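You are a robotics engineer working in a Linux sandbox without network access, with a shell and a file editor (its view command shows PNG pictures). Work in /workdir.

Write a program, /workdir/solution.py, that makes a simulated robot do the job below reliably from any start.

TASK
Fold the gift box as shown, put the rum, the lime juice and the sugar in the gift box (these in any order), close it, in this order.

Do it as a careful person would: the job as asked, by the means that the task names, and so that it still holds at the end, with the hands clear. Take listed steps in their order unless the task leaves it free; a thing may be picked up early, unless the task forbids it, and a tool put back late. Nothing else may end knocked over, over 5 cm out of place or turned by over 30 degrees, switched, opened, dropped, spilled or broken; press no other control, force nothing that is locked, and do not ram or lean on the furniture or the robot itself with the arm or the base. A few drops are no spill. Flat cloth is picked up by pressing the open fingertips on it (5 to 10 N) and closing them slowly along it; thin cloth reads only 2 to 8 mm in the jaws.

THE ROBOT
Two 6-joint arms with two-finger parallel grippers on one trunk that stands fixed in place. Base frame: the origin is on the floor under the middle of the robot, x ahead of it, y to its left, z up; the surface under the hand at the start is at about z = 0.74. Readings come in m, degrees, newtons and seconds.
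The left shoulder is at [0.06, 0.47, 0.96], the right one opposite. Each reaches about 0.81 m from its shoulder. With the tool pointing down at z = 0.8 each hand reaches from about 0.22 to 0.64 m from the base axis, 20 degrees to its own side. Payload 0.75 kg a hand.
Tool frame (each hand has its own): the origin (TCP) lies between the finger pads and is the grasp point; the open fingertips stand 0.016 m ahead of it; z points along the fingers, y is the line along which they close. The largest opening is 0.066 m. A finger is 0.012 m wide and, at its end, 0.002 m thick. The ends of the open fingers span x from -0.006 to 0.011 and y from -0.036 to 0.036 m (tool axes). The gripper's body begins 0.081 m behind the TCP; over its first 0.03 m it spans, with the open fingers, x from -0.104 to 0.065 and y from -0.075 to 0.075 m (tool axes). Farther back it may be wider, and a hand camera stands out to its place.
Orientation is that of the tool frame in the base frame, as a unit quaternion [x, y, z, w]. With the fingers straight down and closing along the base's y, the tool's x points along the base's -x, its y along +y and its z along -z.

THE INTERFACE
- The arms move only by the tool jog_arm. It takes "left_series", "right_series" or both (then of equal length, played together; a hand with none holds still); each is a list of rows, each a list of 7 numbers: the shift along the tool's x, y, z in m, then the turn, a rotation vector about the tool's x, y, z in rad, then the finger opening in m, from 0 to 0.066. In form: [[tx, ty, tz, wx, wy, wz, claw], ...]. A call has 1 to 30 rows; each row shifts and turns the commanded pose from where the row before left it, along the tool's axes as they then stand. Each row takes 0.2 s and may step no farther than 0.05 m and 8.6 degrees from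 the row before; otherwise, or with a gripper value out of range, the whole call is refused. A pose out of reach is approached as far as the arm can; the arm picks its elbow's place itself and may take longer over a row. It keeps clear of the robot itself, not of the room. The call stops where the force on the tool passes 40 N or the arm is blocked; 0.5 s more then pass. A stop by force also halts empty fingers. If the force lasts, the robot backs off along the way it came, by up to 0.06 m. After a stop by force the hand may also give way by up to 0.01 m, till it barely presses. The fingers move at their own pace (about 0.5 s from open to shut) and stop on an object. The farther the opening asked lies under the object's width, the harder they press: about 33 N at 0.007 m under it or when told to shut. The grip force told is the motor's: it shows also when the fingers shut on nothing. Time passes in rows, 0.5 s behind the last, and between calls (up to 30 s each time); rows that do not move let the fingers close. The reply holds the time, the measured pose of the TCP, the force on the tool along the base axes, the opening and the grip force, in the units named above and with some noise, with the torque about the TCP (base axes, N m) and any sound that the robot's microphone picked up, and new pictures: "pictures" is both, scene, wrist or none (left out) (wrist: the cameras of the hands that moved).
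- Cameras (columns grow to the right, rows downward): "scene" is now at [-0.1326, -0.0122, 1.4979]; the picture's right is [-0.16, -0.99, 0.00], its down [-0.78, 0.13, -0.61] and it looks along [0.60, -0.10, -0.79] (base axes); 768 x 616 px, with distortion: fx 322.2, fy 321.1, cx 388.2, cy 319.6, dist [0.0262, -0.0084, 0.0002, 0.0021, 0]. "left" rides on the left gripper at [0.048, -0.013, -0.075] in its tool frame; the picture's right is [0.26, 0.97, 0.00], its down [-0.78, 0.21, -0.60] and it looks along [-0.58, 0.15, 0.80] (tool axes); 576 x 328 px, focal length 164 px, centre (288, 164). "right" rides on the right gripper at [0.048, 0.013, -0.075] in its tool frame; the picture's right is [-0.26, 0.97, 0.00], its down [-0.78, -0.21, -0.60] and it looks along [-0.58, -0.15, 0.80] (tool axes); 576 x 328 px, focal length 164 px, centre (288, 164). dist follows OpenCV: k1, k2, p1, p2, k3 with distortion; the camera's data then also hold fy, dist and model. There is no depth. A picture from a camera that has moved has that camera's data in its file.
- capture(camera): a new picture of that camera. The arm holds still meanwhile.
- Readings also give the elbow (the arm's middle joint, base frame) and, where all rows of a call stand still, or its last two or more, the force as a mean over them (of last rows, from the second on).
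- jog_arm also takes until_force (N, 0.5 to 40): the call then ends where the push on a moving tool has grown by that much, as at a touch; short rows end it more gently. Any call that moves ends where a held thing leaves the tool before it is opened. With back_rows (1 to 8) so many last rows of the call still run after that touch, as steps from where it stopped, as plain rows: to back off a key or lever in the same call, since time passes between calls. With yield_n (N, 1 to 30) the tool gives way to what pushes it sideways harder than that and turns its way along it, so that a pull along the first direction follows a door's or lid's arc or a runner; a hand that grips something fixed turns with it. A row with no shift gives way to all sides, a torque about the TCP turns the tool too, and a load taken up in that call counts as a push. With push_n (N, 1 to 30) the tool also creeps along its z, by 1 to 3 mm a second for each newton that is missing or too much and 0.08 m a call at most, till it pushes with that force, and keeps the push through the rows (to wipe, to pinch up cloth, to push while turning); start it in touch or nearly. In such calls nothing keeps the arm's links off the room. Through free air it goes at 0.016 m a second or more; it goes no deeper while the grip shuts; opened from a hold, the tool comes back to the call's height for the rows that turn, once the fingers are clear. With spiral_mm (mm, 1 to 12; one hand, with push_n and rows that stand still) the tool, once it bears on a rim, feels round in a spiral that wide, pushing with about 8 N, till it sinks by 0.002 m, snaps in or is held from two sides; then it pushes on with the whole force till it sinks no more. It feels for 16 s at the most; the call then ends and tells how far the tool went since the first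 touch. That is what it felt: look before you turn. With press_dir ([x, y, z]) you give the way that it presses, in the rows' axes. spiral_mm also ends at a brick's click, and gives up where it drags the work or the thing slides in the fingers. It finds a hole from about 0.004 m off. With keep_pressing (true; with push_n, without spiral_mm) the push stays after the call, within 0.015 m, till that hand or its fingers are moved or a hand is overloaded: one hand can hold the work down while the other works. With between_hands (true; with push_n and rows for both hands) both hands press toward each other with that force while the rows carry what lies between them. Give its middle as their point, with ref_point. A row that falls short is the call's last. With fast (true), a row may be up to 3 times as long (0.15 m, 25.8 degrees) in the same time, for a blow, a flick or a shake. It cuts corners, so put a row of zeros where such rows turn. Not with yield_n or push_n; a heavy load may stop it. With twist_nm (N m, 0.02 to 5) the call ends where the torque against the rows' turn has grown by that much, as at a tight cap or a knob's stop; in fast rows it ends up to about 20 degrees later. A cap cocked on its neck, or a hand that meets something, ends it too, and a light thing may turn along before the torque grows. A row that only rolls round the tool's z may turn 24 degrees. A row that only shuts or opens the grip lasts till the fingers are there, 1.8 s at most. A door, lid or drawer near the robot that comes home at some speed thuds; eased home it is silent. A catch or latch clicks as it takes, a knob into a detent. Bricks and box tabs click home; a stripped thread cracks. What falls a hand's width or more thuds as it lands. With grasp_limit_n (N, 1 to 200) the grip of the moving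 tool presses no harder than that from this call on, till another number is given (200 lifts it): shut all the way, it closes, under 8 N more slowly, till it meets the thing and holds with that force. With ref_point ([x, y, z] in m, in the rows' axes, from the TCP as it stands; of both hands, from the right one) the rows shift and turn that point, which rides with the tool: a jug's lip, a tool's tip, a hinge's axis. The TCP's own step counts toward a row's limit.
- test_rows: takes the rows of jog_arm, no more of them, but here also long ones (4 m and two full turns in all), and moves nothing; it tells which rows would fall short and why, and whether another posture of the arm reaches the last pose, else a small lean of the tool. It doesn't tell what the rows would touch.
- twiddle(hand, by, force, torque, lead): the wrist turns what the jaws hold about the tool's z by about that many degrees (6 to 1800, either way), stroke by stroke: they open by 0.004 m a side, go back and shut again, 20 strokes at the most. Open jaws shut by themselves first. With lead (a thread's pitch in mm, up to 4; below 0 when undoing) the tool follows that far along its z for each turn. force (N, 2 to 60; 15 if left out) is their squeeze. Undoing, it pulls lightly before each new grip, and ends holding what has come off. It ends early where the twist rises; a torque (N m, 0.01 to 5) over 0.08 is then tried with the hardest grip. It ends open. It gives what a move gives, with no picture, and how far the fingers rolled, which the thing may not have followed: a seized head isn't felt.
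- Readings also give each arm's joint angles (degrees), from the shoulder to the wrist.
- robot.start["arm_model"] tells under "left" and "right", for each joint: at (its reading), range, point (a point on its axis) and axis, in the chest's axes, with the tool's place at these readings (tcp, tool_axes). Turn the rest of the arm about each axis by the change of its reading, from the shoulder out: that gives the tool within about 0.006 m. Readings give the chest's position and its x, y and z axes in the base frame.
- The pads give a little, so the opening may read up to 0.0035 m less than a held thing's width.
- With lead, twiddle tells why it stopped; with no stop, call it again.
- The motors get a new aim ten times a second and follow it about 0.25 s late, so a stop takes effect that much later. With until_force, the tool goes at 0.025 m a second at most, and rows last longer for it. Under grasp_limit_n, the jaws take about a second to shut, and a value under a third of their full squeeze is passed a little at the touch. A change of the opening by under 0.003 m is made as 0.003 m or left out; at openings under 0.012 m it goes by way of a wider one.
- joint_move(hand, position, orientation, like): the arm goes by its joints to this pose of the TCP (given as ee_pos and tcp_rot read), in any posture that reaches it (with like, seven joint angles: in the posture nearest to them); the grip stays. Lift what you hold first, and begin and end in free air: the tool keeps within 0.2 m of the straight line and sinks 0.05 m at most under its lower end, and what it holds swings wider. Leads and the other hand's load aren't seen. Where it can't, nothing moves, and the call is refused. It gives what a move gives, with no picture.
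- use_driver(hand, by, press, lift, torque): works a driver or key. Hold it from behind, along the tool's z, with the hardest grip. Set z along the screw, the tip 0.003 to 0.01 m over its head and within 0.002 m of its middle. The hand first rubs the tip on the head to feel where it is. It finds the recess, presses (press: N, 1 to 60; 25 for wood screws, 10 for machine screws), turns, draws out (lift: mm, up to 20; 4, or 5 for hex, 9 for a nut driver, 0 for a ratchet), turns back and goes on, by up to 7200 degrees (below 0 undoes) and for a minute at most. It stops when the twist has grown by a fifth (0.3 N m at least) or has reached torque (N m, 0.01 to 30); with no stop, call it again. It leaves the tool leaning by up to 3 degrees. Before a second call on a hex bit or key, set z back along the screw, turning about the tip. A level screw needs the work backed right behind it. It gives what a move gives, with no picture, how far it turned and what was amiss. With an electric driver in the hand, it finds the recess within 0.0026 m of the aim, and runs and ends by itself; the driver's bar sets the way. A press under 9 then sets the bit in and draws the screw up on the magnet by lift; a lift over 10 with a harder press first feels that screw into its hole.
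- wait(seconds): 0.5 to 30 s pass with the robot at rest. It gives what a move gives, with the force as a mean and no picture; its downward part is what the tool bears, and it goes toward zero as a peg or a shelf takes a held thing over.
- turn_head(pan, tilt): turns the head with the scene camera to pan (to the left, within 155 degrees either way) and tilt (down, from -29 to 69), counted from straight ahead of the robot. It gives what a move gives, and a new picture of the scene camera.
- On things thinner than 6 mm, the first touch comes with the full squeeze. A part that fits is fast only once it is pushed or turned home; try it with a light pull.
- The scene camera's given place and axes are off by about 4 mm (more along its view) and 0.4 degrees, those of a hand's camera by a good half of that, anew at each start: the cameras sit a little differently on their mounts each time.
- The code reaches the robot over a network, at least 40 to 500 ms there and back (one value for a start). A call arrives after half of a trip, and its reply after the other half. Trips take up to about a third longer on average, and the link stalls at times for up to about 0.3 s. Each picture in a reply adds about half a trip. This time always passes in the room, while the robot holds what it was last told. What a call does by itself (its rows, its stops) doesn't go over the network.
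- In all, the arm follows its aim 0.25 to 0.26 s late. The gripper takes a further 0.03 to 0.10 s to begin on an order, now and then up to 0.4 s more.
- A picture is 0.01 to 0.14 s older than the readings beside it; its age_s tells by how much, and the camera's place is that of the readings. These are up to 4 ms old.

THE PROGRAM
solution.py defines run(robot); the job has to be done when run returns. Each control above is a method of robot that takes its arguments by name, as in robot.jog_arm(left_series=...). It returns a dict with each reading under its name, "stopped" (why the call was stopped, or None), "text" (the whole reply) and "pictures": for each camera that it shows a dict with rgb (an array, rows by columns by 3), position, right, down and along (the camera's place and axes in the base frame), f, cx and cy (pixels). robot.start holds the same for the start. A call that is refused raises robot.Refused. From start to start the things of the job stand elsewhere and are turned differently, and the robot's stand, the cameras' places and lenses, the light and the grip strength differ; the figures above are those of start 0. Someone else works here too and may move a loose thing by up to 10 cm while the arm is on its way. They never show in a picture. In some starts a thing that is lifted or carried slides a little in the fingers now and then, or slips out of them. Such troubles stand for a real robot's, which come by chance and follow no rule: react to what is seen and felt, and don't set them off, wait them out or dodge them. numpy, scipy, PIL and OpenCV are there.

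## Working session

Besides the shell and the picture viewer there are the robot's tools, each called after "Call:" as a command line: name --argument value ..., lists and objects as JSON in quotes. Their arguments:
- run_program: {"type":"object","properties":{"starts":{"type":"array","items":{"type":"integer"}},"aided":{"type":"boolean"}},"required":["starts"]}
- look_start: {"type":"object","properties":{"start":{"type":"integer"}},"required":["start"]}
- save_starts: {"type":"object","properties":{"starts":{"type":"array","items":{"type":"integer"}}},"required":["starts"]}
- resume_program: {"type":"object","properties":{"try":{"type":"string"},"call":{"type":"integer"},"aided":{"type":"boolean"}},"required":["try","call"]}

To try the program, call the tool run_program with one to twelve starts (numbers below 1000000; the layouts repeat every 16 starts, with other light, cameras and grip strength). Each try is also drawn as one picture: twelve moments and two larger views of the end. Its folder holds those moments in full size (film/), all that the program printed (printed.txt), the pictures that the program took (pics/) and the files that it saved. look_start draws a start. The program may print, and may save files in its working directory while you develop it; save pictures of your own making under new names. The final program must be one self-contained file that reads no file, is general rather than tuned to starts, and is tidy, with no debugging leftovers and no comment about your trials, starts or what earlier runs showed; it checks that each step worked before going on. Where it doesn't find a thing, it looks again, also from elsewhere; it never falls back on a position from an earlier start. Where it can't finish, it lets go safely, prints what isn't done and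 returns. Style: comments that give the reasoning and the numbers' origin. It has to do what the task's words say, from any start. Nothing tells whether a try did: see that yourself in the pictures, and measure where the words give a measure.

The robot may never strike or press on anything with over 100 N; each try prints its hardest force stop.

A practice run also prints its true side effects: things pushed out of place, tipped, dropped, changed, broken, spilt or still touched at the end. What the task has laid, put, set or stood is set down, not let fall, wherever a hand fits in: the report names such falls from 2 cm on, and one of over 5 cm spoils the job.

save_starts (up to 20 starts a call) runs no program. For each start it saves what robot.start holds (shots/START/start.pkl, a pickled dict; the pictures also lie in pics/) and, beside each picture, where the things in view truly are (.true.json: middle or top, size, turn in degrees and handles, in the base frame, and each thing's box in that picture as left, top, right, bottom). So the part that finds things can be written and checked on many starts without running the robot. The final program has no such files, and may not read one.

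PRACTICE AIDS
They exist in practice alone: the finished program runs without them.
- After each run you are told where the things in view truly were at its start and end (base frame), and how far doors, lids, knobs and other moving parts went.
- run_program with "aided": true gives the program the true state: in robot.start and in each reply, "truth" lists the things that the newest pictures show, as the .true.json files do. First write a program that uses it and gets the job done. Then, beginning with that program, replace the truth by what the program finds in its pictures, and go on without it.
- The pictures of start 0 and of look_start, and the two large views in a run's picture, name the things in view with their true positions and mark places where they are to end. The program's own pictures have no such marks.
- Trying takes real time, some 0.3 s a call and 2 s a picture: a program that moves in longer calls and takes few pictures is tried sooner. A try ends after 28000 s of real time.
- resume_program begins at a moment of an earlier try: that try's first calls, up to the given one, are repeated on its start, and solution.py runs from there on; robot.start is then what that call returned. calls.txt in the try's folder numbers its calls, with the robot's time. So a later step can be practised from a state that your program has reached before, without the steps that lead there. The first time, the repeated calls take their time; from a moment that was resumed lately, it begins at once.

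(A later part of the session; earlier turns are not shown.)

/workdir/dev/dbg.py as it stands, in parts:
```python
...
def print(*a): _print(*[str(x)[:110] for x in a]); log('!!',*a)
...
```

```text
truly, at the end (base frame, m): gift box middle [0.332, 0.069, 0.741], turned -168.0 degrees; rum middle [0.667, 0.346, 0.751], turned 132.0 degrees; gift box inside top [0.333, 0.068, 0.743], turned -168.0 degrees; lime juice middle [0.534, -0.518, 0.75], turned 113.0 degrees; sugar middle [0.412, -0.458, 0.751], turned -67.0 degrees; gift box lid flap middle [0.408, -0.277, 0.742], turned to 0.1 degrees (shut 90.0, open 0.0); gift box inner wall middle [0.293, 0.248, 0.742], turned to -0.1 degrees (shut 90.0, open 0.0); gift box wall top middle [0.299, 0.219, 0.742], turned to 0.1 degrees (shut 90.0, open 0.0); gift box left front ear middle [0.42, 0.214, 0.748], turned to -0.1 degrees (shut 90.0, open 0.0); gift box front wall middle [0.306, 0.19, 0.742], turned to 0.1 degrees (shut 90.0, open 0.0); gift box right lid wing middle [0.279, -0.193, 0.742], turned to 0.2 degrees (shut 90.0, open 0.0); gift box lid middle [0.384, -0.166, 0.741], turned to 0.0 degrees (shut 90.0, open 0.0); gift box left lid wing middle [0.49, -0.147, 0.742], turned to 0.1 degrees (shut 90.0, open 0.0); gift box left side middle [0.447, 0.094, 0.748], turned to 14.5 degrees (shut 90.0, open 0.0); gift box right back ear middle [0.244, -0.076, 0.749], turned to 0.2 degrees (shut 90.0, open 0.0); gift box back wall middle [0.359, -0.051, 0.741], turned to -0.0 degrees (shut 90.0, open 0.0)
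truly, parts that move: gift box front wall turns from 90 (shut) to 0 (open) degrees: -0 at the start, -0.1 to 0.9 on the way, 0.1 at the end; gift box wall top turns from 90 (shut) to 0 (open) degrees: -0 at the start, -0 to 0.7 on the way, 0.1 at the end; gift box right side turns from 90 (shut) to 0 (open) degrees: 0 at the start, 0 to 34.2 on the way, 16.4 at the end; gift box right front ear turns from 90 (shut) to 0 (open) degrees: -0 at the start, -0.1 to 0.1 on the way, -0.1 at the end; gift box inner wall turns from 90 (shut) to 0 (open) degrees: 0 at the start, -0.1 to 0 on the way, -0.1 at the end; gift box left side turns from 90 (shut) to 0 (open) degrees: 0 at the start, 0 to 30.6 on the way, 14.5 at the end; gift box left front ear turns from 90 (shut) to 0 (open) degrees: -0 at the start, -0.1 to 0.1 on the way, -0.1 at the end; gift box back wall turns from 90 (shut) to 0 (open) degrees: -0 at the start, -0.1 to 0.5 on the way, -0 at the end
stopped in row 2 (left hand): the force on the tool passed its limit at 44 N (the readings are from after the 
stopped in row 2 (left hand): the force on the tool passed its limit at 42 N (the readings are from after the 
stopped in row 1 (left hand): the force on the tool passed its limit at 43 N (the readings are from after the 
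stopped in row 1 (left hand): the force on the tool passed its limit at 40 N (the readings are from after the 
stopped in row 1 (left hand): the force on the tool passed its limit at 40 N (the readings are from after the 
stopped in row 1 (left hand): the force on the tool passed its limit at 40 N (the readings are from after the

start 6: the program ran to its end; ended at 1245 s after 760 calls; force stops 5, the hardest at 44 N; side effects: none; picture: runs/092_start6/film.png
truly, at the start (base frame, m): gift box middle [0.31, -0.081, 0.741], turned 162.0 degrees; rum middle [0.446, 0.311, 0.751], turned 176.0 degrees; gift box inside top [0.31, -0.082, 0.743], turned 162.0 degrees; lime juice middle [0.476, -0.393, 0.75], turned -163.0 degrees; sugar middle [0.368, -0.46, 0.751], turned -113.0 degrees; gift box left lid wing middle [0.339, -0.347, 0.741], turned to 0.0 degrees (shut 90.0, open 0.0); gift box lid middle [0.237, -0.31, 0.741], turned to 0.0 degrees (shut 90.0, open 0.0); gift box lid flap middle [0.202, -0.418, 0.741], turned to 0.0 degrees (shut 90.0, open 0.0); gift box left back ear middle [0.385, -0.233, 0.741], turned to 0.0 degrees (shut 90.0, open 0.0); gift box front wall middle [0.348, 0.037, 0.741], turned to -0.0 degrees (shut 90.0, open 0.0); gift box wall top middle [0.357, 0.065, 0.741], turned to -0.0 degrees (shut 90.0, open 0.0); gift box right front ear middle [0.235, 0.072, 0.741], turned to -0.0 degrees (shut 90.0, open 0.0); gift box inner wall middle [0.366, 0.093, 0.741], turned to -0.0 degrees (shut 90.0, open 0.0); gift box right side middle [0.198, -0.045, 0.741], turned to 0.0 degrees (shut 90.0, open 0.0); gift box back wall middle [0.273, -0.198, 0.741], turned to -0.0 degrees (shut 90.0, open 0.0); gift box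 left front ear middle [0.46, 0.0, 0.741], turned to -0.0 degrees (shut 90.0, open 0.0)
truly, at the end (base frame, m): gift box middle [0.34, 0.081, 0.741], turned -171.0 degrees; rum middle [0.446, 0.463, 0.751], turned 176.0 degrees; gift box inside top [0.34, 0.08, 0.743], turned -171.0 degrees; lime juice middle [0.512, -0.472, 0.75], turned -164.0 degrees; sugar middle [0.356, -0.495, 0.751], turned -114.0 degrees; gift box inner wall middle [0.31, 0.262, 0.742], turned to -0.1 degrees (shut 90.0, open 0.0); gift box lid flap middle [0.397, -0.269, 0.742], turned to 0.2 degrees (shut 90.0, open 0.0); gift box wall top middle [0.315, 0.233, 0.742], turned to 0.1 degrees (shut 90.0, open 0.0); gift box left front ear middle [0.435, 0.221, 0.749], turned to 0.4 degrees (shut 90.0, open 0.0); gift box front wall middle [0.32, 0.203, 0.742], turned to 0.2 degrees (shut 90.0, open 0.0); gift box right lid wing middle [0.273, -0.178, 0.742], turned to 0.1 degrees (shut 90.0, open 0.0); gift box right front ear middle [0.205, 0.184, 0.75], turned to -0.1 degrees (shut 90.0, open 0.0); gift box lid middle [0.379, -0.157, 0.741], turned to -0.0 degrees (shut 90.0, open 0.0); gift box left lid wing middle [0.486, -0.143, 0.742], turned to 0.2 degrees (shut 90.0, open 0.0); gift box left side middle [0.455, 0.1, 0.749], turned to 16.3 degrees (shut 90.0, open 0.0); gift box right back ear middle [0.244, -0.058, 0.75], turned to 0.0 degrees (shut 90.0, open 0.0)
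truly, parts that move: gift box left lid wing turns from 90 (shut) to 0 (open) degrees: 0 at the start, 0 to 0.3 on the way, 0.2 at the end; gift box lid turns from 90 (shut) to 0 (open) degrees: 0 at the start, -0.6 to 0.1 on the way, -0 at the end; gift box lid flap turns from 90 (shut) to 0 (open) degrees: 0 at the start, 0 to 0.4 on the way, 0.2 at the end; gift box left back ear turns from 90 (shut) to 0 (open) degrees: 0 at the start, 0 to 0.3 on the way, 0.2 at the end; gift box front wall turns from 90 (shut) to 0 (open) degrees: -0 at the start, -0.1 to 0.8 on the way, 0.2 at the end; gift box wall top turns from 90 (shut) to 0 (open) degrees: -0 at the start, -0 to 0.4 on the way, 0.1 at the end; gift box right front ear turns from 90 (shut) to 0 (open) degrees: -0 at the start, -0.1 to 0.1 on the way, -0.1 at the end; gift box inner wall turns from 90 (shut) to 0 (open) degrees: -0 at the start, -0.1 to -0 on the way, -0.1 at the end
stopped in row 2 (left hand): the force on the tool passed its limit at 41 N (the readings are from after the 
stopped in row 1 (left hand): the force on the tool passed its limit at 43 N (the readings are from after the 
stopped in row 2 (left hand): the force on the tool passed its limit at 44 N (the readings are from after the 
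stopped in row 1 (left hand): the force on the tool passed its limit at 40 N (the readings are from after the 
stopped in row 1 (left hand): the force on the tool passed its limit at 44 N (the readings are from after the

start 7: the program ran to its end; ended at 1384 s after 734 calls; force stops 10, the hardest at 47 N; side effects: none; picture: runs/092_start7/film.png
truly, at the start (base frame, m): gift box middle [0.445, 0.128, 0.741], turned 160.0 degrees; rum middle [0.425, 0.418, 0.751], turned 18.0 degrees; gift box inside top [0.445, 0.126, 0.743], turned 160.0 degrees; lime juice middle [0.71, -0.382, 0.75], turned 52.0 degrees; sugar middle [0.423, -0.338, 0.751], turned 54.0 degrees; gift box right side middle [0.334, 0.168, 0.741], turned to 0.0 degrees (shut 90.0, open 0.0); gift box right front ear middle [0.376, 0.283, 0.741], turned to -0.0 degrees (shut 90.0, open 0.0); gift box front wall middle [0.487, 0.244, 0.741], turned to -0.0 degrees (shut 90.0, open 0.0); gift box lid flap middle [0.324, -0.206, 0.741], turned to 0.0 degrees (shut 90.0, open 0.0); gift box lid middle [0.363, -0.099, 0.741], turned to 0.0 degrees (shut 90.0, open 0.0); gift box right back ear middle [0.293, 0.053, 0.741], turned to 0.0 degrees (shut 90.0, open 0.0); gift box wall top middle [0.497, 0.272, 0.741], turned to -0.0 degrees (shut 90.0, open 0.0); gift box right lid wing middle [0.26, -0.066, 0.741], turned to 0.0 degrees (shut 90.0, open 0.0); gift box back wall middle [0.403, 0.012, 0.741], turned to -0.0 degrees (shut 90.0, open 0.0); gift box inner wall middle [0.507, 0.299, 0.741], turned to -0.0 degrees (shut 90.0, open 0.0); gift box left lid wing middle [0.463, -0.139, 0.741], turned to 0.0 degrees (shut 90.0, open 0.0)
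truly, at the end (base frame, m): gift box middle [0.333, 0.079, 0.741], turned -171.0 degrees; rum middle [0.412, 0.463, 0.751], turned 18.0 degrees; gift box inside top [0.333, 0.078, 0.743], turned -171.0 degrees; lime juice middle [0.71, -0.382, 0.75], turned 52.0 degrees; sugar middle [0.442, -0.457, 0.751], turned 54.0 degrees; gift box inner wall middle [0.306, 0.26, 0.742], turned to -0.1 degrees (shut 90.0, open 0.0); gift box lid flap middle [0.387, -0.271, 0.742], turned to 0.2 degrees (shut 90.0, open 0.0); gift box wall top middle [0.31, 0.231, 0.742], turned to 0.1 degrees (shut 90.0, open 0.0); gift box left front ear middle [0.43, 0.218, 0.748], turned to 0.1 degrees (shut 90.0, open 0.0); gift box front wall middle [0.315, 0.201, 0.742], turned to 0.3 degrees (shut 90.0, open 0.0); gift box right lid wing middle [0.263, -0.179, 0.742], turned to 0.3 degrees (shut 90.0, open 0.0); gift box lid middle [0.369, -0.159, 0.741], turned to -0.0 degrees (shut 90.0, open 0.0); gift box right front ear middle [0.198, 0.183, 0.746], turned to 0.0 degrees (shut 90.0, open 0.0); gift box left lid wing middle [0.477, -0.146, 0.742], turned to 0.1 degrees (shut 90.0, open 0.0); gift box left side middle [0.449, 0.097, 0.748], turned to 15.2 degrees (shut 90.0, open 0.0); gift box right side middle [0.217, 0.062, 0.746], turned to 10.1 degrees (shut 90.0, open 0.0)
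truly, parts that move: gift box right side turns from 90 (shut) to 0 (open) degrees: 0 at the start, 0 to 27.5 on the way, 10.1 at the end; gift box right front ear turns from 90 (shut) to 0 (open) degrees: -0 at the start, -0 to 0.1 on the way, 0 at the end; gift box front wall turns from 90 (shut) to 0 (open) degrees: -0 at the start, -0.1 to 1 on the way, 0.3 at the end; gift box lid flap turns from 90 (shut) to 0 (open) degrees: 0 at the start, 0 to 0.3 on the way, 0.2 at the end; gift box lid turns from 90 (shut) to 0 (open) degrees: 0 at the start, -0.6 to 0.1 on the way, -0 at the end; gift box right back ear turns from 90 (shut) to 0 (open) degrees: 0 at the start, 0 to 0.1 on the way, -0 at the end; gift box wall top turns from 90 (shut) to 0 (open) degrees: -0 at the start, -0 to 0.8 on the way, 0.1 at the end; gift box right lid wing turns from 90 (shut) to 0 (open) degrees: 0 at the start, 0 to 0.4 on the way, 0.3 at the end
stopped in row 2 (left hand): the force on the tool passed its limit at 47 N (the readings are from after the 
stopped in row 1 (left hand): the force on the tool passed its limit at 44 N (the readings are from after the 
stopped in row 1 (left hand): the force on the tool passed its limit at 40 N (the readings are from after the 
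stopped in row 2 (left hand): the force on the tool passed its limit at 46 N (the readings are from after the 
stopped in row 1 (left hand): the force on the tool passed its limit at 44 N (the readings are from after the 
stopped in row 1 (left hand): the force on the tool passed its limit at 40 N (the readings are from after the 
stopped in row 2 (left hand): the force on the tool passed its limit at 40 N (the readings are from after the 
stopped in row 1 (left hand): the force on the tool passed its limit at 40 N (the readings are from after the 
stopped in row 1 (left hand): the force on the tool passed its limit at 41 N (the readings are from after the 
stopped in row 1 (left hand): the force on the tool passed its limit at 40 N (the readings are from after the

start 10: the program ran to its end; ended at 1142 s after 740 calls; force stops 6, the hardest at 46 N; side effects: none; picture: runs/092_start10/film.png
truly, at the start (base frame, m): gift box middle [0.432, 0.045, 0.741], turned 157.0 degrees; rum middle [0.528, 0.478, 0.751], turned -114.0 degrees; gift box inside top [0.431, 0.043, 0.743], turned 157.0 degrees; lime juice middle [0.513, -0.306, 0.75], turned 28.0 degrees; sugar middle [0.296, -0.397, 0.751], turned 179.0 degrees; gift box right side middle [0.323, 0.09, 0.741], turned to 0.0 degrees (shut 90.0, open 0.0); gift box right front ear middle [0.37, 0.203, 0.741], turned to -0.0 degrees (shut 90.0, open 0.0); gift box right lid wing middle [0.238, -0.14, 0.741], turned to 0.0 degrees (shut 90.0, open 0.0); gift box right back ear middle [0.276, -0.023, 0.741], turned to 0.0 degrees (shut 90.0, open 0.0); gift box front wall middle [0.479, 0.159, 0.741], turned to -0.0 degrees (shut 90.0, open 0.0); gift box lid middle [0.339, -0.178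, 0.741], turned to 0.0 degrees (shut 90.0, open 0.0); gift box wall top middle [0.49, 0.186, 0.741], turned to -0.0 degrees (shut 90.0, open 0.0); gift box back wall middle [0.384, -0.069, 0.741], turned to -0.0 degrees (shut 90.0, open 0.0); gift box inner wall middle [0.502, 0.213, 0.741], turned to -0.0 degrees (shut 90.0, open 0.0); gift box lid flap middle [0.296, -0.283, 0.741], turned to 0.0 degrees (shut 90.0, open 0.0); gift box left side middle [0.541, -0.001, 0.741], turned to 0.0 degrees (shut 90.0, open 0.0)
truly, at the end (base frame, m): gift box middle [0.331, 0.083, 0.741], turned -169.0 degrees; rum middle [0.528, 0.478, 0.751], turned -114.0 degrees; gift box inside top [0.331, 0.082, 0.743], turned -169.0 degrees; lime juice middle [0.534, -0.474, 0.75], turned 29.0 degrees; sugar middle [0.322, -0.453, 0.751], turned 179.0 degrees; gift box inner wall middle [0.297, 0.263, 0.742], turned to -0.1 degrees (shut 90.0, open 0.0); gift box lid flap middle [0.397, -0.265, 0.742], turned to 0.3 degrees (shut 90.0, open 0.0); gift box wall top middle [0.303, 0.234, 0.742], turned to 0.3 degrees (shut 90.0, open 0.0); gift box left front ear middle [0.423, 0.226, 0.748], turned to 0.1 degrees (shut 90.0, open 0.0); gift box front wall middle [0.308, 0.205, 0.742], turned to 0.0 degrees (shut 90.0, open 0.0); gift box right lid wing middle [0.27, -0.177, 0.742], turned to 0.2 degrees (shut 90.0, open 0.0); gift box lid middle [0.376, -0.154, 0.742], turned to -0.1 degrees (shut 90.0, open 0.0); gift box left lid wing middle [0.482, -0.137, 0.742], turned to 0.1 degrees (shut 90.0, open 0.0); gift box left side middle [0.446, 0.105, 0.748], turned to 15.1 degrees (shut 90.0, open 0.0); gift box right back ear middle [0.239, -0.059, 0.749], turned to 0.1 degrees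 (shut 90.0, open 0.0); gift box right side middle [0.216, 0.062, 0.749], turned to 16.5 degrees (shut 90.0, open 0.0)
truly, parts that move: gift box right side turns from 90 (shut) to 0 (open) degrees: 0 at the start, 0 to 36.8 on the way, 16.5 at the end; gift box right front ear turns from 90 (shut) to 0 (open) degrees: -0 at the start, -1.1 to -0 on the way, -0.6 at the end; gift box right lid wing turns from 90 (shut) to 0 (open) degrees: 0 at the start, 0 to 0.5 on the way, 0.2 at the end; gift box right back ear turns from 90 (shut) to 0 (open) degrees: 0 at the start, 0 to 0.1 on the way, 0.1 at the end; gift box front wall turns from 90 (shut) to 0 (open) degrees: -0 at the start, -0.1 to 0.5 on the way, 0 at the end; gift box lid turns from 90 (shut) to 0 (open) degrees: 0 at the start, -0.6 to 0.1 on the way, -0.1 at the end; gift box wall top turns from 90 (shut) to 0 (open) degrees: -0 at the start, -0 to 0.6 on the way, 0.3 at the end; gift box back wall turns from 90 (shut) to 0 (open) degrees: -0 at the start, -0.1 to 0.6 on the way, 0.1 at the end
stopped in row 1 (left hand): the force on the tool passed its limit at 46 N (the readings are from after the 
stopped in row 1 (left hand): the force on the tool passed its limit at 44 N (the readings are from after the 
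stopped in row 1 (left hand): the force on the tool passed its limit at 46 N (the readings are from after the 
stopped in row 1 (left hand): the force on the tool passed its limit at 40 N (the readings are from after the 
stopped in row 2 (right hand): the force on the tool passed its limit at 40 N (the readings are from after the
stopped in row 1 (left hand): the force on the tool passed its limit at 40 N (the readings are from after the

start 11: the program ran to its end; ended at 1185 s after 697 calls; force stops 7, the hardest at 48 N; side effects: none; picture: runs/092_start11/film.png
truly, at the start (base frame, m): gift box middle [0.338, 0.08, 0.741], turned 161.0 degrees; rum middle [0.363, 0.434, 0.751], turned -108.0 degrees; gift box inside top [0.337, 0.078, 0.743], turned 161.0 degrees; lime juice middle [0.547, -0.469, 0.75], turned -152.0 degrees; sugar middle [0.403, -0.423, 0.751], turned -164.0 degrees; gift box left lid wing middle [0.36, -0.187, 0.741], turned to 0.0 degrees (shut 90.0, open 0.0); gift box lid middle [0.259, -0.148, 0.741], turned to 0.0 degrees (shut 90.0, open 0.0); gift box lid flap middle [0.223, -0.255, 0.741], turned to 0.0 degrees (shut 90.0, open 0.0); gift box front wall middle [0.378, 0.197, 0.741], turned to -0.0 degrees (shut 90.0, open 0.0); gift box right side middle [0.226, 0.118, 0.741], turned to 0.0 degrees (shut 90.0, open 0.0); gift box left back ear middle [0.409, -0.074, 0.741], turned to 0.0 degrees (shut 90.0, open 0.0); gift box left side middle [0.449, 0.042, 0.741], turned to 0.0 degrees (shut 90.0, open 0.0); gift box back wall middle [0.298, -0.037, 0.741], turned to -0.0 degrees (shut 90.0, open 0.0); gift box wall top middle [0.387, 0.225, 0.741], turned to -0.0 degrees (shut 90.0, open 0.0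); gift box right front ear middle [0.266, 0.234, 0.741], turned to -0.0 degrees (shut 90.0, open 0.0); gift box left front ear middle [0.489, 0.158, 0.741], turned to -0.0 degrees (shut 90.0, open 0.0)
truly, at the end (base frame, m): gift box middle [0.331, 0.083, 0.741], turned -167.0 degrees; rum middle [0.363, 0.434, 0.751], turned -108.0 degrees; gift box inside top [0.331, 0.082, 0.743], turned -167.0 degrees; lime juice middle [0.547, -0.469, 0.75], turned -152.0 degrees; sugar middle [0.41, -0.455, 0.751], turned -160.0 degrees; gift box inner wall middle [0.29, 0.261, 0.742], turned to -0.1 degrees (shut 90.0, open 0.0); gift box lid flap middle [0.409, -0.263, 0.742], turned to 0.3 degrees (shut 90.0, open 0.0); gift box wall top middle [0.297, 0.233, 0.742], turned to 0.2 degrees (shut 90.0, open 0.0); gift box left front ear middle [0.417, 0.229, 0.749], turned to -0.0 degrees (shut 90.0, open 0.0); gift box front wall middle [0.303, 0.204, 0.742], turned to 0.1 degrees (shut 90.0, open 0.0); gift box right lid wing middle [0.28, -0.179, 0.742], turned to 0.1 degrees (shut 90.0, open 0.0); gift box lid middle [0.384, -0.152, 0.742], turned to -0.2 degrees (shut 90.0, open 0.0); gift box left lid wing middle [0.49, -0.131, 0.742], turned to 0.1 degrees (shut 90.0, open 0.0); gift box left side middle [0.445, 0.109, 0.749], turned to 17.2 degrees (shut 90.0, open 0.0); gift box right back ear middle [0.244, -0.062, 0.75], turned to -0.0 degrees (shut 90.0, open 0.0); gift box right side middle [0.217, 0.057, 0.75], turned to 18.1 degrees (shut 90.0, open 0.0)
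truly, parts that move: gift box left lid wing turns from 90 (shut) to 0 (open) degrees: 0 at the start, 0 to 0.3 on the way, 0.1 at the end; gift box lid turns from 90 (shut) to 0 (open) degrees: 0 at the start, -0.6 to 0.1 on the way, -0.2 at the end; gift box lid flap turns from 90 (shut) to 0 (open) degrees: 0 at the start, 0 to 0.5 on the way, 0.3 at the end; gift box front wall turns from 90 (shut) to 0 (open) degrees: -0 at the start, -0.1 to 0.8 on the way, 0.1 at the end; gift box right side turns from 90 (shut) to 0 (open) degrees: 0 at the start, 0 to 37.3 on the way, 18.1 at the end; gift box left back ear turns from 90 (shut) to 0 (open) degrees: 0 at the start, 0 to 0.2 on the way, 0.1 at the end; gift box left side turns from 90 (shut) to 0 (open) degrees: 0 at the start, 0 to 35.7 on the way, 17.2 at the end; gift box back wall turns from 90 (shut) to 0 (open) degrees: -0 at the start, -0.1 to 0.6 on the way, 0.1 at the end
stopped in row 2 (left hand): the force on the tool passed its limit at 44 N (the readings are from after the 
stopped in row 2 (left hand): the force on the tool passed its limit at 48 N (the readings are from after the 
stopped in row 2 (left hand): the force on the tool passed its limit at 45 N (the readings are from after the 
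stopped in row 1 (left hand): the force on the tool passed its limit at 43 N (the readings are from after the 
stopped in row 1 (left hand): the force on the tool passed its limit at 40 N (the readings are from after the 
stopped in row 1 (left hand): the force on the tool passed its limit at 40 N (the readings are from after the 
stopped in row 1 (left hand): the force on the tool passed its limit at 42 N (the readings are from after the

start 12: the program ran to its end; ended at 1314 s after 724 calls; force stops 7, the hardest at 47 N; side effects: none; picture: runs/092_start12/film.png
truly, at the start (base frame, m): gift box middle [0.366, 0.044, 0.741], turned 153.0 degrees; rum middle [0.598, 0.412, 0.751], turned -18.0 degrees; gift box inside top [0.365, 0.043, 0.743], turned 153.0 degrees; lime juice middle [0.479, -0.361, 0.75], turned 154.0 degrees; sugar middle [0.292, -0.407, 0.751], turned 14.0 degrees; gift box left lid wing middle [0.352, -0.223, 0.741], turned to 0.0 degrees (shut 90.0, open 0.0); gift box left back ear middle [0.416, -0.118, 0.741], turned to 0.0 degrees (shut 90.0, open 0.0); gift box right side middle [0.261, 0.098, 0.741], turned to 0.0 degrees (shut 90.0, open 0.0); gift box lid middle [0.257, -0.171, 0.741], turned to 0.0 degrees (shut 90.0, open 0.0); gift box right back ear middle [0.205, -0.012, 0.741], turned to 0.0 degrees (shut 90.0, open 0.0); gift box lid flap middle [0.206, -0.272, 0.741], turned to 0.0 degrees (shut 90.0, open 0.0); gift box back wall middle [0.31, -0.066, 0.741], turned to -0.0 degrees (shut 90.0, open 0.0); gift box right front ear middle [0.316, 0.207, 0.741], turned to -0.0 degrees (shut 90.0, open 0.0); gift box front wall middle [0.422, 0.154, 0.741], turned to -0.0 degrees (shut 90.0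, open 0.0); gift box wall top middle [0.435, 0.181, 0.741], turned to -0.0 degrees (shut 90.0, open 0.0); gift box left side middle [0.472, -0.009, 0.741], turned to 0.0 degrees (shut 90.0, open 0.0)
truly, at the end (base frame, m): gift box middle [0.33, 0.078, 0.741], turned -166.0 degrees; rum middle [0.527, 0.459, 0.751], turned -20.0 degrees; gift box inside top [0.33, 0.077, 0.743], turned -166.0 degrees; lime juice middle [0.468, -0.474, 0.75], turned 152.0 degrees; sugar middle [0.317, -0.457, 0.751], turned 16.0 degrees; gift box inner wall middle [0.285, 0.255, 0.742], turned to -0.1 degrees (shut 90.0, open 0.0); gift box lid flap middle [0.416, -0.266, 0.742], turned to 0.1 degrees (shut 90.0, open 0.0); gift box wall top middle [0.292, 0.227, 0.742], turned to 0.2 degrees (shut 90.0, open 0.0); gift box left front ear middle [0.414, 0.226, 0.746], turned to 0.0 degrees (shut 90.0, open 0.0); gift box front wall middle [0.3, 0.198, 0.742], turned to 0.2 degrees (shut 90.0, open 0.0); gift box right lid wing middle [0.285, -0.185, 0.742], turned to 0.2 degrees (shut 90.0, open 0.0); gift box lid middle [0.388, -0.156, 0.742], turned to -0.0 degrees (shut 90.0, open 0.0); gift box left side middle [0.444, 0.107, 0.746], turned to 10.8 degrees (shut 90.0, open 0.0); gift box left lid wing middle [0.494, -0.133, 0.742], turned to 0.1 degrees (shut 90.0, open 0.0); gift box right back ear middle [0.247, -0.069, 0.751], turned to 0.0 degrees (shut 90.0, open 0.0); gift box back wall middle [0.36, -0.041, 0.742], turned to 0.0 degrees (shut 90.0, open 0.0)
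truly, parts that move: gift box left lid wing turns from 90 (shut) to 0 (open) degrees: 0 at the start, 0 to 0.3 on the way, 0.1 at the end; gift box left back ear turns from 90 (shut) to 0 (open) degrees: 0 at the start, 0 to 0.5 on the way, 0.4 at the end; gift box right side turns from 90 (shut) to 0 (open) degrees: 0 at the start, 0 to 42.3 on the way, 21.1 at the end; gift box lid turns from 90 (shut) to 0 (open) degrees: 0 at the start, -0.6 to 0.1 on the way, -0 at the end; gift box right back ear turns from 90 (shut) to 0 (open) degrees: 0 at the start, 0 to 0.2 on the way, 0 at the end; gift box lid flap turns from 90 (shut) to 0 (open) degrees: 0 at the start, 0 to 0.4 on the way, 0.1 at the end; gift box back wall turns from 90 (shut) to 0 (open) degrees: -0 at the start, -0.1 to 0.5 on the way, 0 at the end; gift box right front ear turns from 90 (shut) to 0 (open) degrees: -0 at the start, -0 to 0.1 on the way, -0 at the end
stopped in row 3 (left hand): the force on the tool passed its limit at 43 N (the readings are from after the 
stopped in row 1 (left hand): the force on the tool passed its limit at 43 N (the readings are from after the 
stopped in row 1 (left hand): the force on the tool passed its limit at 47 N (the readings are from after the 
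stopped in row 1 (left hand): the force on the tool passed its limit at 40 N (the readings are from after the 
stopped in row 1 (left hand): the force on the tool passed its limit at 40 N (the readings are from after the 
stopped in row 1 (left hand): the force on the tool passed its limit at 40 N (the readings are from after the 
stopped in row 1 (left hand): the force on the tool passed its limit at 45 N (the readings are from after the

start 13: the program ran to its end; ended at 1205 s after 770 calls; force stops 9, the hardest at 48 N; side effects: none; picture: runs/092_start13/film.png
truly, at the start (base frame, m): gift box middle [0.405, 0.076, 0.741], turned 163.0 degrees; rum middle [0.378, 0.393, 0.751], turned 42.0 degrees; gift box inside top [0.405, 0.075, 0.743], turned 163.0 degrees; lime juice middle [0.505, -0.307, 0.75], turned 105.0 degrees; sugar middle [0.287, -0.418, 0.751], turned 164.0 degrees; gift box right side middle [0.292, 0.11, 0.741], turned to 0.0 degrees (shut 90.0, open 0.0); gift box lid middle [0.337, -0.155, 0.741], turned to 0.0 degrees (shut 90.0, open 0.0); gift box right back ear middle [0.257, -0.008, 0.741], turned to 0.0 degrees (shut 90.0, open 0.0); gift box lid flap middle [0.304, -0.264, 0.741], turned to 0.0 degrees (shut 90.0, open 0.0); gift box right lid wing middle [0.232, -0.128, 0.741], turned to 0.0 degrees (shut 90.0, open 0.0); gift box left lid wing middle [0.439, -0.189, 0.741], turned to 0.0 degrees (shut 90.0, open 0.0); gift box back wall middle [0.37, -0.042, 0.741], turned to -0.0 degrees (shut 90.0, open 0.0); gift box right front ear middle [0.327, 0.227, 0.741], turned to -0.0 degrees (shut 90.0, open 0.0); gift box left back ear middle [0.484, -0.075, 0.741], turned to 0.0 degrees (shut 90.0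, open 0.0); gift box front wall middle [0.44, 0.195, 0.741], turned to -0.0 degrees (shut 90.0, open 0.0); gift box wall top middle [0.449, 0.223, 0.741], turned to -0.0 degrees (shut 90.0, open 0.0)
truly, at the end (base frame, m): gift box middle [0.345, 0.078, 0.741], turned -176.0 degrees; rum middle [0.433, 0.458, 0.751], turned 42.0 degrees; gift box inside top [0.345, 0.076, 0.743], turned -176.0 degrees; lime juice middle [0.536, -0.437, 0.75], turned 105.0 degrees; sugar middle [0.322, -0.462, 0.751], turned 163.0 degrees; gift box lid flap middle [0.369, -0.276, 0.742], turned to 0.1 degrees (shut 90.0, open 0.0); gift box inner wall middle [0.333, 0.26, 0.742], turned to -0.1 degrees (shut 90.0, open 0.0); gift box wall top middle [0.335, 0.231, 0.742], turned to 0.2 degrees (shut 90.0, open 0.0); gift box front wall middle [0.337, 0.201, 0.742], turned to 0.1 degrees (shut 90.0, open 0.0); gift box right front ear middle [0.221, 0.193, 0.75], turned to -0.1 degrees (shut 90.0, open 0.0); gift box left front ear middle [0.454, 0.208, 0.748], turned to 0.4 degrees (shut 90.0, open 0.0); gift box right lid wing middle [0.254, -0.173, 0.742], turned to 0.3 degrees (shut 90.0, open 0.0); gift box lid middle [0.361, -0.163, 0.741], turned to -0.0 degrees (shut 90.0, open 0.0); gift box left lid wing middle [0.469, -0.159, 0.742], turned to 0.1 degrees (shut 90.0, open 0.0); gift box right side middle [0.229, 0.07, 0.75], turned to 19.6 degrees (shut 90.0, open 0.0); gift box left side middle [0.462, 0.086, 0.747], turned to 12.8 degrees (shut 90.0, open 0.0)
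truly, parts that move: gift box right side turns from 90 (shut) to 0 (open) degrees: 0 at the start, 0 to 39.7 on the way, 19.6 at the end; gift box lid turns from 90 (shut) to 0 (open) degrees: 0 at the start, -0.6 to 0.1 on the way, -0 at the end; gift box right back ear turns from 90 (shut) to 0 (open) degrees: 0 at the start, 0 to 0.3 on the way, 0.1 at the end; gift box lid flap turns from 90 (shut) to 0 (open) degrees: 0 at the start, 0 to 0.2 on the way, 0.1 at the end; gift box right lid wing turns from 90 (shut) to 0 (open) degrees: 0 at the start, 0 to 0.3 on the way, 0.3 at the end; gift box left lid wing turns from 90 (shut) to 0 (open) degrees: 0 at the start, 0 to 0.2 on the way, 0.1 at the end; gift box back wall turns from 90 (shut) to 0 (open) degrees: -0 at the start, -0.1 to 1.2 on the way, -0 at the end; gift box right front ear turns from 90 (shut) to 0 (open) degrees: -0 at the start, -0.1 to -0 on the way, -0.1 at the end
clear the table: the rum isn't under the hand
stopped in row 1 (left hand): the force on the tool passed its limit at 47 N (the readings are from after the 
stopped in row 1 (left hand): the force on the tool passed its limit at 43 N (the readings are from after the 
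stopped in row 2 (left hand): the force on the tool passed its limit at 48 N (the readings are from after the 
stopped in row 1 (left hand): the force on the tool passed its limit at 46 N (the readings are from after the 
stopped in row 2 (left hand): the force on the tool passed its limit at 40 N (the readings are from after the 
stopped in row 1 (left hand): the force on the tool passed its limit at 41 N (the readings are from after the 
stopped in row 1 (left hand): the force on the tool passed its limit at 40 N (the readings are from after the 
stopped in row 1 (left hand): the force on the tool passed its limit at 40 N (the readings are from after the 
stopped in row 1 (left hand): the force on the tool passed its limit at 47 N (the readings are from after the

start 14: the program ran to its end; ended at 1144 s after 700 calls; force stops 6, the hardest at 45 N; side effects: none; picture: runs/092_start14/film.png
truly, at the start (base frame, m): gift box middle [0.34, 0.096, 0.741], turned -155.0 degrees; rum middle [0.304, 0.4, 0.751], turned -36.0 degrees; gift box inside top [0.34, 0.094, 0.743], turned -155.0 degrees; lime juice middle [0.56, -0.338, 0.75], turned 31.0 degrees; sugar middle [0.362, -0.371, 0.751], turned 12.0 degrees; gift box left side middle [0.446, 0.147, 0.741], turned to 0.0 degrees (shut 90.0, open 0.0); gift box left front ear middle [0.393, 0.257, 0.741], turned to -0.0 degrees (shut 90.0, open 0.0); gift box front wall middle [0.287, 0.207, 0.741], turned to -0.0 degrees (shut 90.0, open 0.0); gift box wall top middle [0.274, 0.234, 0.741], turned to -0.0 degrees (shut 90.0, open 0.0); gift box right lid wing middle [0.348, -0.171, 0.741], turned to 0.0 degrees (shut 90.0, open 0.0); gift box inner wall middle [0.261, 0.261,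 0.741], turned to 0.0 degrees (shut 90.0, open 0.0); gift box lid middle [0.444, -0.122, 0.741], turned to 0.0 degrees (shut 90.0, open 0.0); gift box lid flap middle [0.492, -0.224, 0.741], turned to 0.0 degrees (shut 90.0, open 0.0); gift box left back ear middle [0.499, 0.036, 0.741], turned to 0.0 degrees (shut 90.0, open 0.0); gift box back wall middle [0.393, -0.015, 0.741], turned to -0.0 degrees (shut 90.0, open 0.0); gift box right side middle [0.233, 0.045, 0.741], turned to 0.0 degrees (shut 90.0, open 0.0)
truly, at the end (base frame, m): gift box middle [0.327, 0.074, 0.742], turned -166.0 degrees; rum middle [0.324, 0.459, 0.751], turned -37.0 degrees; gift box inside top [0.328, 0.072, 0.743], turned -166.0 degrees; lime juice middle [0.545, -0.462, 0.75], turned 33.0 degrees; sugar middle [0.36, -0.458, 0.751], turned 13.0 degrees; gift box inner wall middle [0.284, 0.251, 0.742], turned to -0.1 degrees (shut 90.0, open 0.0); gift box lid flap middle [0.411, -0.271, 0.742], turned to 0.1 degrees (shut 90.0, open 0.0); gift box wall top middle [0.291, 0.223, 0.742], turned to 0.2 degrees (shut 90.0, open 0.0); gift box left front ear middle [0.412, 0.221, 0.748], turned to -0.1 degrees (shut 90.0, open 0.0); gift box front wall middle [0.298, 0.194, 0.742], turned to -0.0 degrees (shut 90.0, open 0.0); gift box right lid wing middle [0.28, -0.189, 0.742], turned to 0.2 degrees (shut 90.0, open 0.0); gift box lid middle [0.384, -0.16, 0.742], turned to -0.0 degrees (shut 90.0, open 0.0); gift box left lid wing middle [0.49, -0.138, 0.742], turned to 0.2 degrees (shut 90.0, open 0.0); gift box left side middle [0.441, 0.102, 0.748], turned to 13.5 degrees (shut 90.0, open 0.0); gift box right back ear middle [0.243, -0.073, 0.749], turned to 0.1 degrees (shut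 90.0, open 0.0); gift box back wall middle [0.356, -0.046, 0.742], turned to 0.0 degrees (shut 90.0, open 0.0)
truly, parts that move: gift box left side turns from 90 (shut) to 0 (open) degrees: 0 at the start, 0 to 30.8 on the way, 13.5 at the end; gift box left front ear turns from 90 (shut) to 0 (open) degrees: -0 at the start, -0.1 to 0.1 on the way, -0.1 at the end; gift box front wall turns from 90 (shut) to 0 (open) degrees: -0 at the start, -0.1 to 0.4 on the way, -0 at the end; gift box wall top turns from 90 (shut) to 0 (open) degrees: -0 at the start, -0 to 0.8 on the way, 0.2 at the end; gift box right lid wing turns from 90 (shut) to 0 (open) degrees: 0 at the start, 0 to 0.2 on the way, 0.2 at the end; gift box inner wall turns from 90 (shut) to 0 (open) degrees: 0 at the start, -0.1 to 0 on the way, -0.1 at the end; gift box lid turns from 90 (shut) to 0 (open) degrees: 0 at the start, -0.5 to 0.2 on the way, -0 at the end; gift box lid flap turns from 90 (shut) to 0 (open) degrees: 0 at the start, 0 to 0.2 on the way, 0.1 at the end
stopped in row 2 (left hand): the force on the tool passed its limit at 45 N (the readings are from after the 
stopped in row 1 (left hand): the force on the tool passed its limit at 45 N (the readings are from after the 
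stopped in row 1 (left hand): the force on the tool passed its limit at 41 N (the readings are from after the 
stopped in row 1 (left hand): the force on the tool passed its limit at 43 N (the readings are from after the 
stopped in row 1 (left hand): the force on the tool passed its limit at 40 N (the readings are from after the 
stopped in row 1 (left hand): the force on the tool passed its limit at 42 N (the readings are from after the

start 15: the program ran to its end; ended at 1393 s after 687 calls; force stops 5, the hardest at 46 N; side effects: none; picture: runs/092_start15/film.png
truly, at the start (base frame, m): gift box middle [0.399, 0.014, 0.741], turned 157.0 degrees; rum middle [0.544, 0.342, 0.751], turned 46.0 degrees; gift box inside top [0.399, 0.013, 0.743], turned 157.0 degrees; lime juice middle [0.417, -0.416, 0.75], turned 27.0 degrees; sugar middle [0.387, -0.548, 0.751], turned 169.0 degrees; gift box lid middle [0.306, -0.208, 0.741], turned to 0.0 degrees (shut 90.0, open 0.0); gift box left lid wing middle [0.404, -0.253, 0.741], turned to 0.0 degrees (shut 90.0, open 0.0); gift box lid flap middle [0.262, -0.313, 0.741], turned to 0.0 degrees (shut 90.0, open 0.0); gift box right side middle [0.291, 0.06, 0.741], turned to 0.0 degrees (shut 90.0, open 0.0); gift box right back ear middle [0.243, -0.053, 0.741], turned to 0.0 degrees (shut 90.0, open 0.0); gift box right lid wing middle [0.205, -0.169, 0.741], turned to 0.0 degrees (shut 90.0, open 0.0); gift box back wall middle [0.352, -0.099, 0.741], turned to -0.0 degrees (shut 90.0, open 0.0); gift box left back ear middle [0.461, -0.144, 0.741], turned to 0.0 degrees (shut 90.0, open 0.0); gift box right front ear middle [0.338, 0.173, 0.741], turned to -0.0 degrees (shut 90.0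, open 0.0); gift box front wall middle [0.447, 0.128, 0.741], turned to -0.0 degrees (shut 90.0, open 0.0); gift box wall top middle [0.459, 0.155, 0.741], turned to -0.0 degrees (shut 90.0, open 0.0)
truly, at the end (base frame, m): gift box middle [0.335, 0.079, 0.741], turned -170.0 degrees; rum middle [0.532, 0.458, 0.751], turned 45.0 degrees; gift box inside top [0.335, 0.077, 0.743], turned -170.0 degrees; lime juice middle [0.497, -0.46, 0.75], turned 58.0 degrees; sugar middle [0.387, -0.548, 0.751], turned 169.0 degrees; gift box inner wall middle [0.304, 0.259, 0.742], turned to -0.1 degrees (shut 90.0, open 0.0); gift box lid flap middle [0.395, -0.271, 0.742], turned to 0.2 degrees (shut 90.0, open 0.0); gift box wall top middle [0.309, 0.23, 0.742], turned to 0.1 degrees (shut 90.0, open 0.0); gift box left front ear middle [0.429, 0.219, 0.749], turned to -0.1 degrees (shut 90.0, open 0.0); gift box front wall middle [0.314, 0.2, 0.742], turned to 0.3 degrees (shut 90.0, open 0.0); gift box right lid wing middle [0.27, -0.181, 0.742], turned to 0.1 degrees (shut 90.0, open 0.0); gift box lid middle [0.376, -0.159, 0.741], turned to -0.0 degrees (shut 90.0, open 0.0); gift box left lid wing middle [0.483, -0.144, 0.742], turned to 0.1 degrees (shut 90.0, open 0.0); gift box left side middle [0.45, 0.099, 0.749], turned to 16.4 degrees (shut 90.0, open 0.0); gift box right back ear middle [0.241, -0.062, 0.75], turned to 1.0 degrees (shut 90.0, open 0.0); gift box right side middle [0.22, 0.059, 0.75], turned to 18.4 degrees (shut 90.0, open 0.0)
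truly, parts that move: gift box lid turns from 90 (shut) to 0 (open) degrees: 0 at the start, -0.6 to 0.1 on the way, -0 at the end; gift box left lid wing turns from 90 (shut) to 0 (open) degrees: 0 at the start, 0 to 0.3 on the way, 0.1 at the end; gift box lid flap turns from 90 (shut) to 0 (open) degrees: 0 at the start, 0 to 0.3 on the way, 0.2 at the end; gift box right side turns from 90 (shut) to 0 (open) degrees: 0 at the start, 0 to 37.5 on the way, 18.4 at the end; gift box right back ear turns from 90 (shut) to 0 (open) degrees: 0 at the start, 0 to 1.3 on the way, 1 at the end; gift box right lid wing turns from 90 (shut) to 0 (open) degrees: 0 at the start, 0 to 0.2 on the way, 0.1 at the end; gift box back wall turns from 90 (shut) to 0 (open) degrees: -0 at the start, -0.1 to 0.5 on the way, 0 at the end; gift box left back ear turns from 90 (shut) to 0 (open) degrees: 0 at the start, 0 to 0.6 on the way, 0.5 at the end
stopped in row 1 (left hand): the force on the tool passed its limit at 45 N (the readings are from after the 
stopped in row 1 (left hand): the force on the tool passed its limit at 43 N (the readings are from after the 
stopped in row 1 (left hand): the force on the tool passed its limit at 46 N (the readings are from after the 
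stopped in row 1 (left hand): the force on the tool passed its limit at 41 N (the readings are from after the 
stopped in row 1 (left hand): the force on the tool passed its limit at 42 N (the readings are from after the

start 2: the program ran to its end; ended at 1416 s after 792 calls; force stops 13, the hardest at 50 N; side effects: none; picture: runs/092_start2/film.png
truly, at the start (base frame, m): gift box middle [0.467, 0.046, 0.741], turned -170.0 degrees; rum middle [0.461, 0.421, 0.751], turned 130.0 degrees; gift box inside top [0.467, 0.044, 0.743], turned -170.0 degrees; lime juice middle [0.501, -0.428, 0.75], turned -160.0 degrees; sugar middle [0.352, -0.358, 0.751], turned 93.0 degrees; gift box right front ear middle [0.329, 0.146, 0.741], turned to -0.0 degrees (shut 90.0, open 0.0); gift box right lid wing middle [0.403, -0.214, 0.741], turned to 0.0 degrees (shut 90.0, open 0.0); gift box right side middle [0.351, 0.025, 0.741], turned to 0.0 degrees (shut 90.0, open 0.0); gift box right back ear middle [0.372, -0.096, 0.741], turned to 0.0 degrees (shut 90.0, open 0.0); gift box lid middle [0.509, -0.192, 0.741], turned to 0.0 degrees (shut 90.0, open 0.0); gift box front wall middle [0.446, 0.167, 0.741], turned to -0.0 degrees (shut 90.0, open 0.0); gift box wall top middle [0.44, 0.196, 0.741], turned to -0.0 degrees (shut 90.0, open 0.0); gift box inner wall middle [0.435, 0.225, 0.741], turned to -0.0 degrees (shut 90.0, open 0.0); gift box lid flap middle [0.528, -0.304, 0.741], turned to 0.0 degrees (shut 90.0, open 0.0); gift box back wall middle [0.488, -0.076, 0.741], turned to -0.0 degrees (shut 90.0, open 0.0); gift box left lid wing middle [0.616, -0.177, 0.741], turned to 0.0 degrees (shut 90.0, open 0.0)
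truly, at the end (base frame, m): gift box middle [0.343, 0.072, 0.741], turned -176.0 degrees; rum middle [0.452, 0.439, 0.751], turned 129.0 degrees; gift box inside top [0.343, 0.07, 0.743], turned -176.0 degrees; lime juice middle [0.496, -0.482, 0.75], turned -162.0 degrees; sugar middle [0.345, -0.442, 0.751], turned 93.0 degrees; gift box lid flap middle [0.365, -0.282, 0.742], turned to 0.1 degrees (shut 90.0, open 0.0); gift box inner wall middle [0.331, 0.254, 0.742], turned to -0.1 degrees (shut 90.0, open 0.0); gift box wall top middle [0.333, 0.225, 0.742], turned to 0.1 degrees (shut 90.0, open 0.0); gift box front wall middle [0.335, 0.195, 0.742], turned to 0.2 degrees (shut 90.0, open 0.0); gift box left front ear middle [0.452, 0.202, 0.746], turned to 0.0 degrees (shut 90.0, open 0.0); gift box right front ear middle [0.217, 0.187, 0.745], turned to -0.0 degrees (shut 90.0, open 0.0); gift box right lid wing middle [0.25, -0.179, 0.742], turned to 0.1 degrees (shut 90.0, open 0.0); gift box lid middle [0.358, -0.169, 0.741], turned to 0.0 degrees (shut 90.0, open 0.0); gift box left lid wing middle [0.466, -0.165, 0.742], turned to 0.1 degrees (shut 90.0, open 0.0); gift box left side middle [0.46, 0.079, 0.746], turned to 8.8 degrees (shut 90.0, open 0.0); gift box right side middle [0.225, 0.065, 0.745], turned to 7.2 degrees (shut 90.0, open 0.0)
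truly, parts that move: gift box right front ear turns from 90 (shut) to 0 (open) degrees: -0 at the start, -0 to 0.1 on the way, -0 at the end; gift box right lid wing turns from 90 (shut) to 0 (open) degrees: 0 at the start, 0 to 0.2 on the way, 0.1 at the end; gift box right side turns from 90 (shut) to 0 (open) degrees: 0 at the start, -0.1 to 26.4 on the way, 7.2 at the end; gift box right back ear turns from 90 (shut) to 0 (open) degrees: 0 at the start, 0 to 0.4 on the way, 0.2 at the end; gift box lid turns from 90 (shut) to 0 (open) degrees: 0 at the start, -0.6 to 0.1 on the way, 0 at the end; gift box front wall turns from 90 (shut) to 0 (open) degrees: -0 at the start, -0.1 to 0.7 on the way, 0.2 at the end; gift box wall top turns from 90 (shut) to 0 (open) degrees: -0 at the start, -0 to 0.4 on the way, 0.1 at the end; gift box inner wall turns from 90 (shut) to 0 (open) degrees: -0 at the start, -0.1 to -0 on the way, -0.1 at the end
stopped in row 2 (left hand): the force on the tool passed its limit at 50 N (the readings are from after the 
stopped in row 2 (left hand): the force on the tool passed its limit at 43 N (the readings are from after the 
stopped in row 2 (left hand): the force on the tool passed its limit at 43 N (the readings are from after the 
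stopped in row 7 (left hand): the force on the tool passed its limit at 40 N (the readings are from after the 
stopped in row 6 (left hand): the force on the tool passed its limit at 40 N (the readings are from after the 
stopped in row 6 (left hand): the force on the tool passed its limit at 40 N (the readings are from after the 
stopped in row 2 (left hand): the force on the tool passed its limit at 47 N (the readings are from after the 
stopped in row 1 (left hand): the force on the tool passed its limit at 40 N (the readings are from after the 
stopped in row 1 (left hand): the force on the tool passed its limit at 46 N (the readings are from after the 
stopped in row 2 (left hand): the force on the tool passed its limit at 40 N (the readings are from after the 
stopped in row 1 (left hand): the force on the tool passed its limit at 42 N (the readings are from after the 
stopped in row 1 (left hand): the force on the tool passed its limit at 42 N (the readings are from after the 
stopped in row 1 (left hand): the force on the tool passed its limit at 40 N (the readings are from after the
```

```bash
cd /workdir; cat > /tmp/an.py <<'EOF'
import json,glob,numpy as np,sys
R=[]
for f in sorted(glob.glob('runs/%s*/trials.json'%sys.argv[1])):
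    for k,l in enumerate(open(f)): r=json.loads(l); r['start']=int(f.split('start')[1].split('/')[0]); R.append(r)
for su in (-1,1):
    S=[r for r in R if r['su']==su]; Z=[r for r in S if r['rest']<1.0]
    print('side',su,len(S),'flat',len(Z))
    print(' start sq dn in open rate hov | rest shut w... ang ang2')
    for r in sorted(Z,key=lambda r:(r['squeeze'],r['inward'])):
        print(' %2d %2d %2d %2d %2d %.1f %4.1f | %.1f %s %s'%(r['start'],r['squeeze'],r['down'],r['inward'],r['opening'],r['rate'],r['hover'],r['shut'],' '.join('%.0f'%w for w in r['w']),' '.join('a%.0f'%r[k] for k in ('angle','angle2') if k in r)))
    N=[r for r in S if r['rest']>=1.0]
    for lo,hi in ((1,3),(3,6),(6,30)):
        M=[r for r in N if lo<=r['rest']<hi]; print('  rest',lo,hi,len(M),'held',sum(r.get('angle2',0)>12 for r in M))
EOF
python3 /tmp/an.py 092
```

```text
side -1 97 flat 10
 start sq dn in open rate hov | rest shut w... ang ang2
  2  7 14  4 61 4.0 -0.3 | 60.7 60 60 60 a20 a20
 15  7  9  8 56 1.3 -0.3 | 58.2 57 57 57 a18 a18
 14 11  9 -3 64 4.0  0.2 | 57.0 49 36 
  7 11 19  4 60 4.0  0.2 | 60.0 60 59 59 a18 a18
  1 11  9  8 62 1.3 -0.3 | 58.1 57 56 56 a17 a17
 12 11 14  8 64 2.7  0.7 | 64.2 64 63 63 a20 a20
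 13 11  9  8 64 4.0  0.2 | 64.0 64 63 63 a20 a20
  3 11 19  8 60 1.3  0.7 | 60.5 60 60 60 a19 a19
 10 16 14  4 56 2.7  0.7 | 56.2 56 55 55 a18 a18
  4 22  9  0 61 1.3  0.7 | 56.1 50 50 50 a17 a17
  rest 1 3 0 held 0
  rest 3 6 14 held 12
  rest 6 30 73 held 70
side 1 100 flat 16
 start sq dn in open rate hov | rest shut w... ang ang2
  3  7  9  0 61 4.0  0.7 | 61.2 61 44 
  3  7  9  0 57 4.0 -0.3 | 56.9 57 44 
 15  7 14  8 56 1.3  0.2 | 56.9 56 56 56 a17 a17
 13 11 14 -3 56 2.7 -0.3 | 56.7 56 56 56 a17 a17
  2 11 14 -3 57 4.0  0.2 | 57.3 57 56 56 a18 a18
  3 11  9 -3 65 4.0  0.7 | 65.9 65 46 46 a0 a0
  3 11  9  0 57 2.7  0.7 | 57.3 53 36 
 11 11 14  4 65 2.7 -0.3 | 64.7 64 63 63 a19 a19
  7 11 14  8 62 2.7 -0.3 | 61.9 60 59 59 a18 a18
 12 16 14  0 65 1.3  0.7 | 64.7 64 45 
 14 16 19  0 57 1.3  0.7 | 57.3 57 50 50 a16 a16
 10 16  9  8 59 2.7 -0.3 | 49.6 48 48 48 a16 a16
  6 22  9 -3 61 1.3  0.2 | 49.9 8 
  3 22  9  0 61 2.7 -0.3 | 60.5 20 
  4 22 14  4 57 2.7  0.2 | 55.8 50 50 50 a16 a16
  6 22 19  4 61 2.7 -0.3 | 49.8 50 50 50 a16 a16
  rest 1 3 8 held 7
  rest 3 6 10 held 10
  rest 6 30 66 held 54
```

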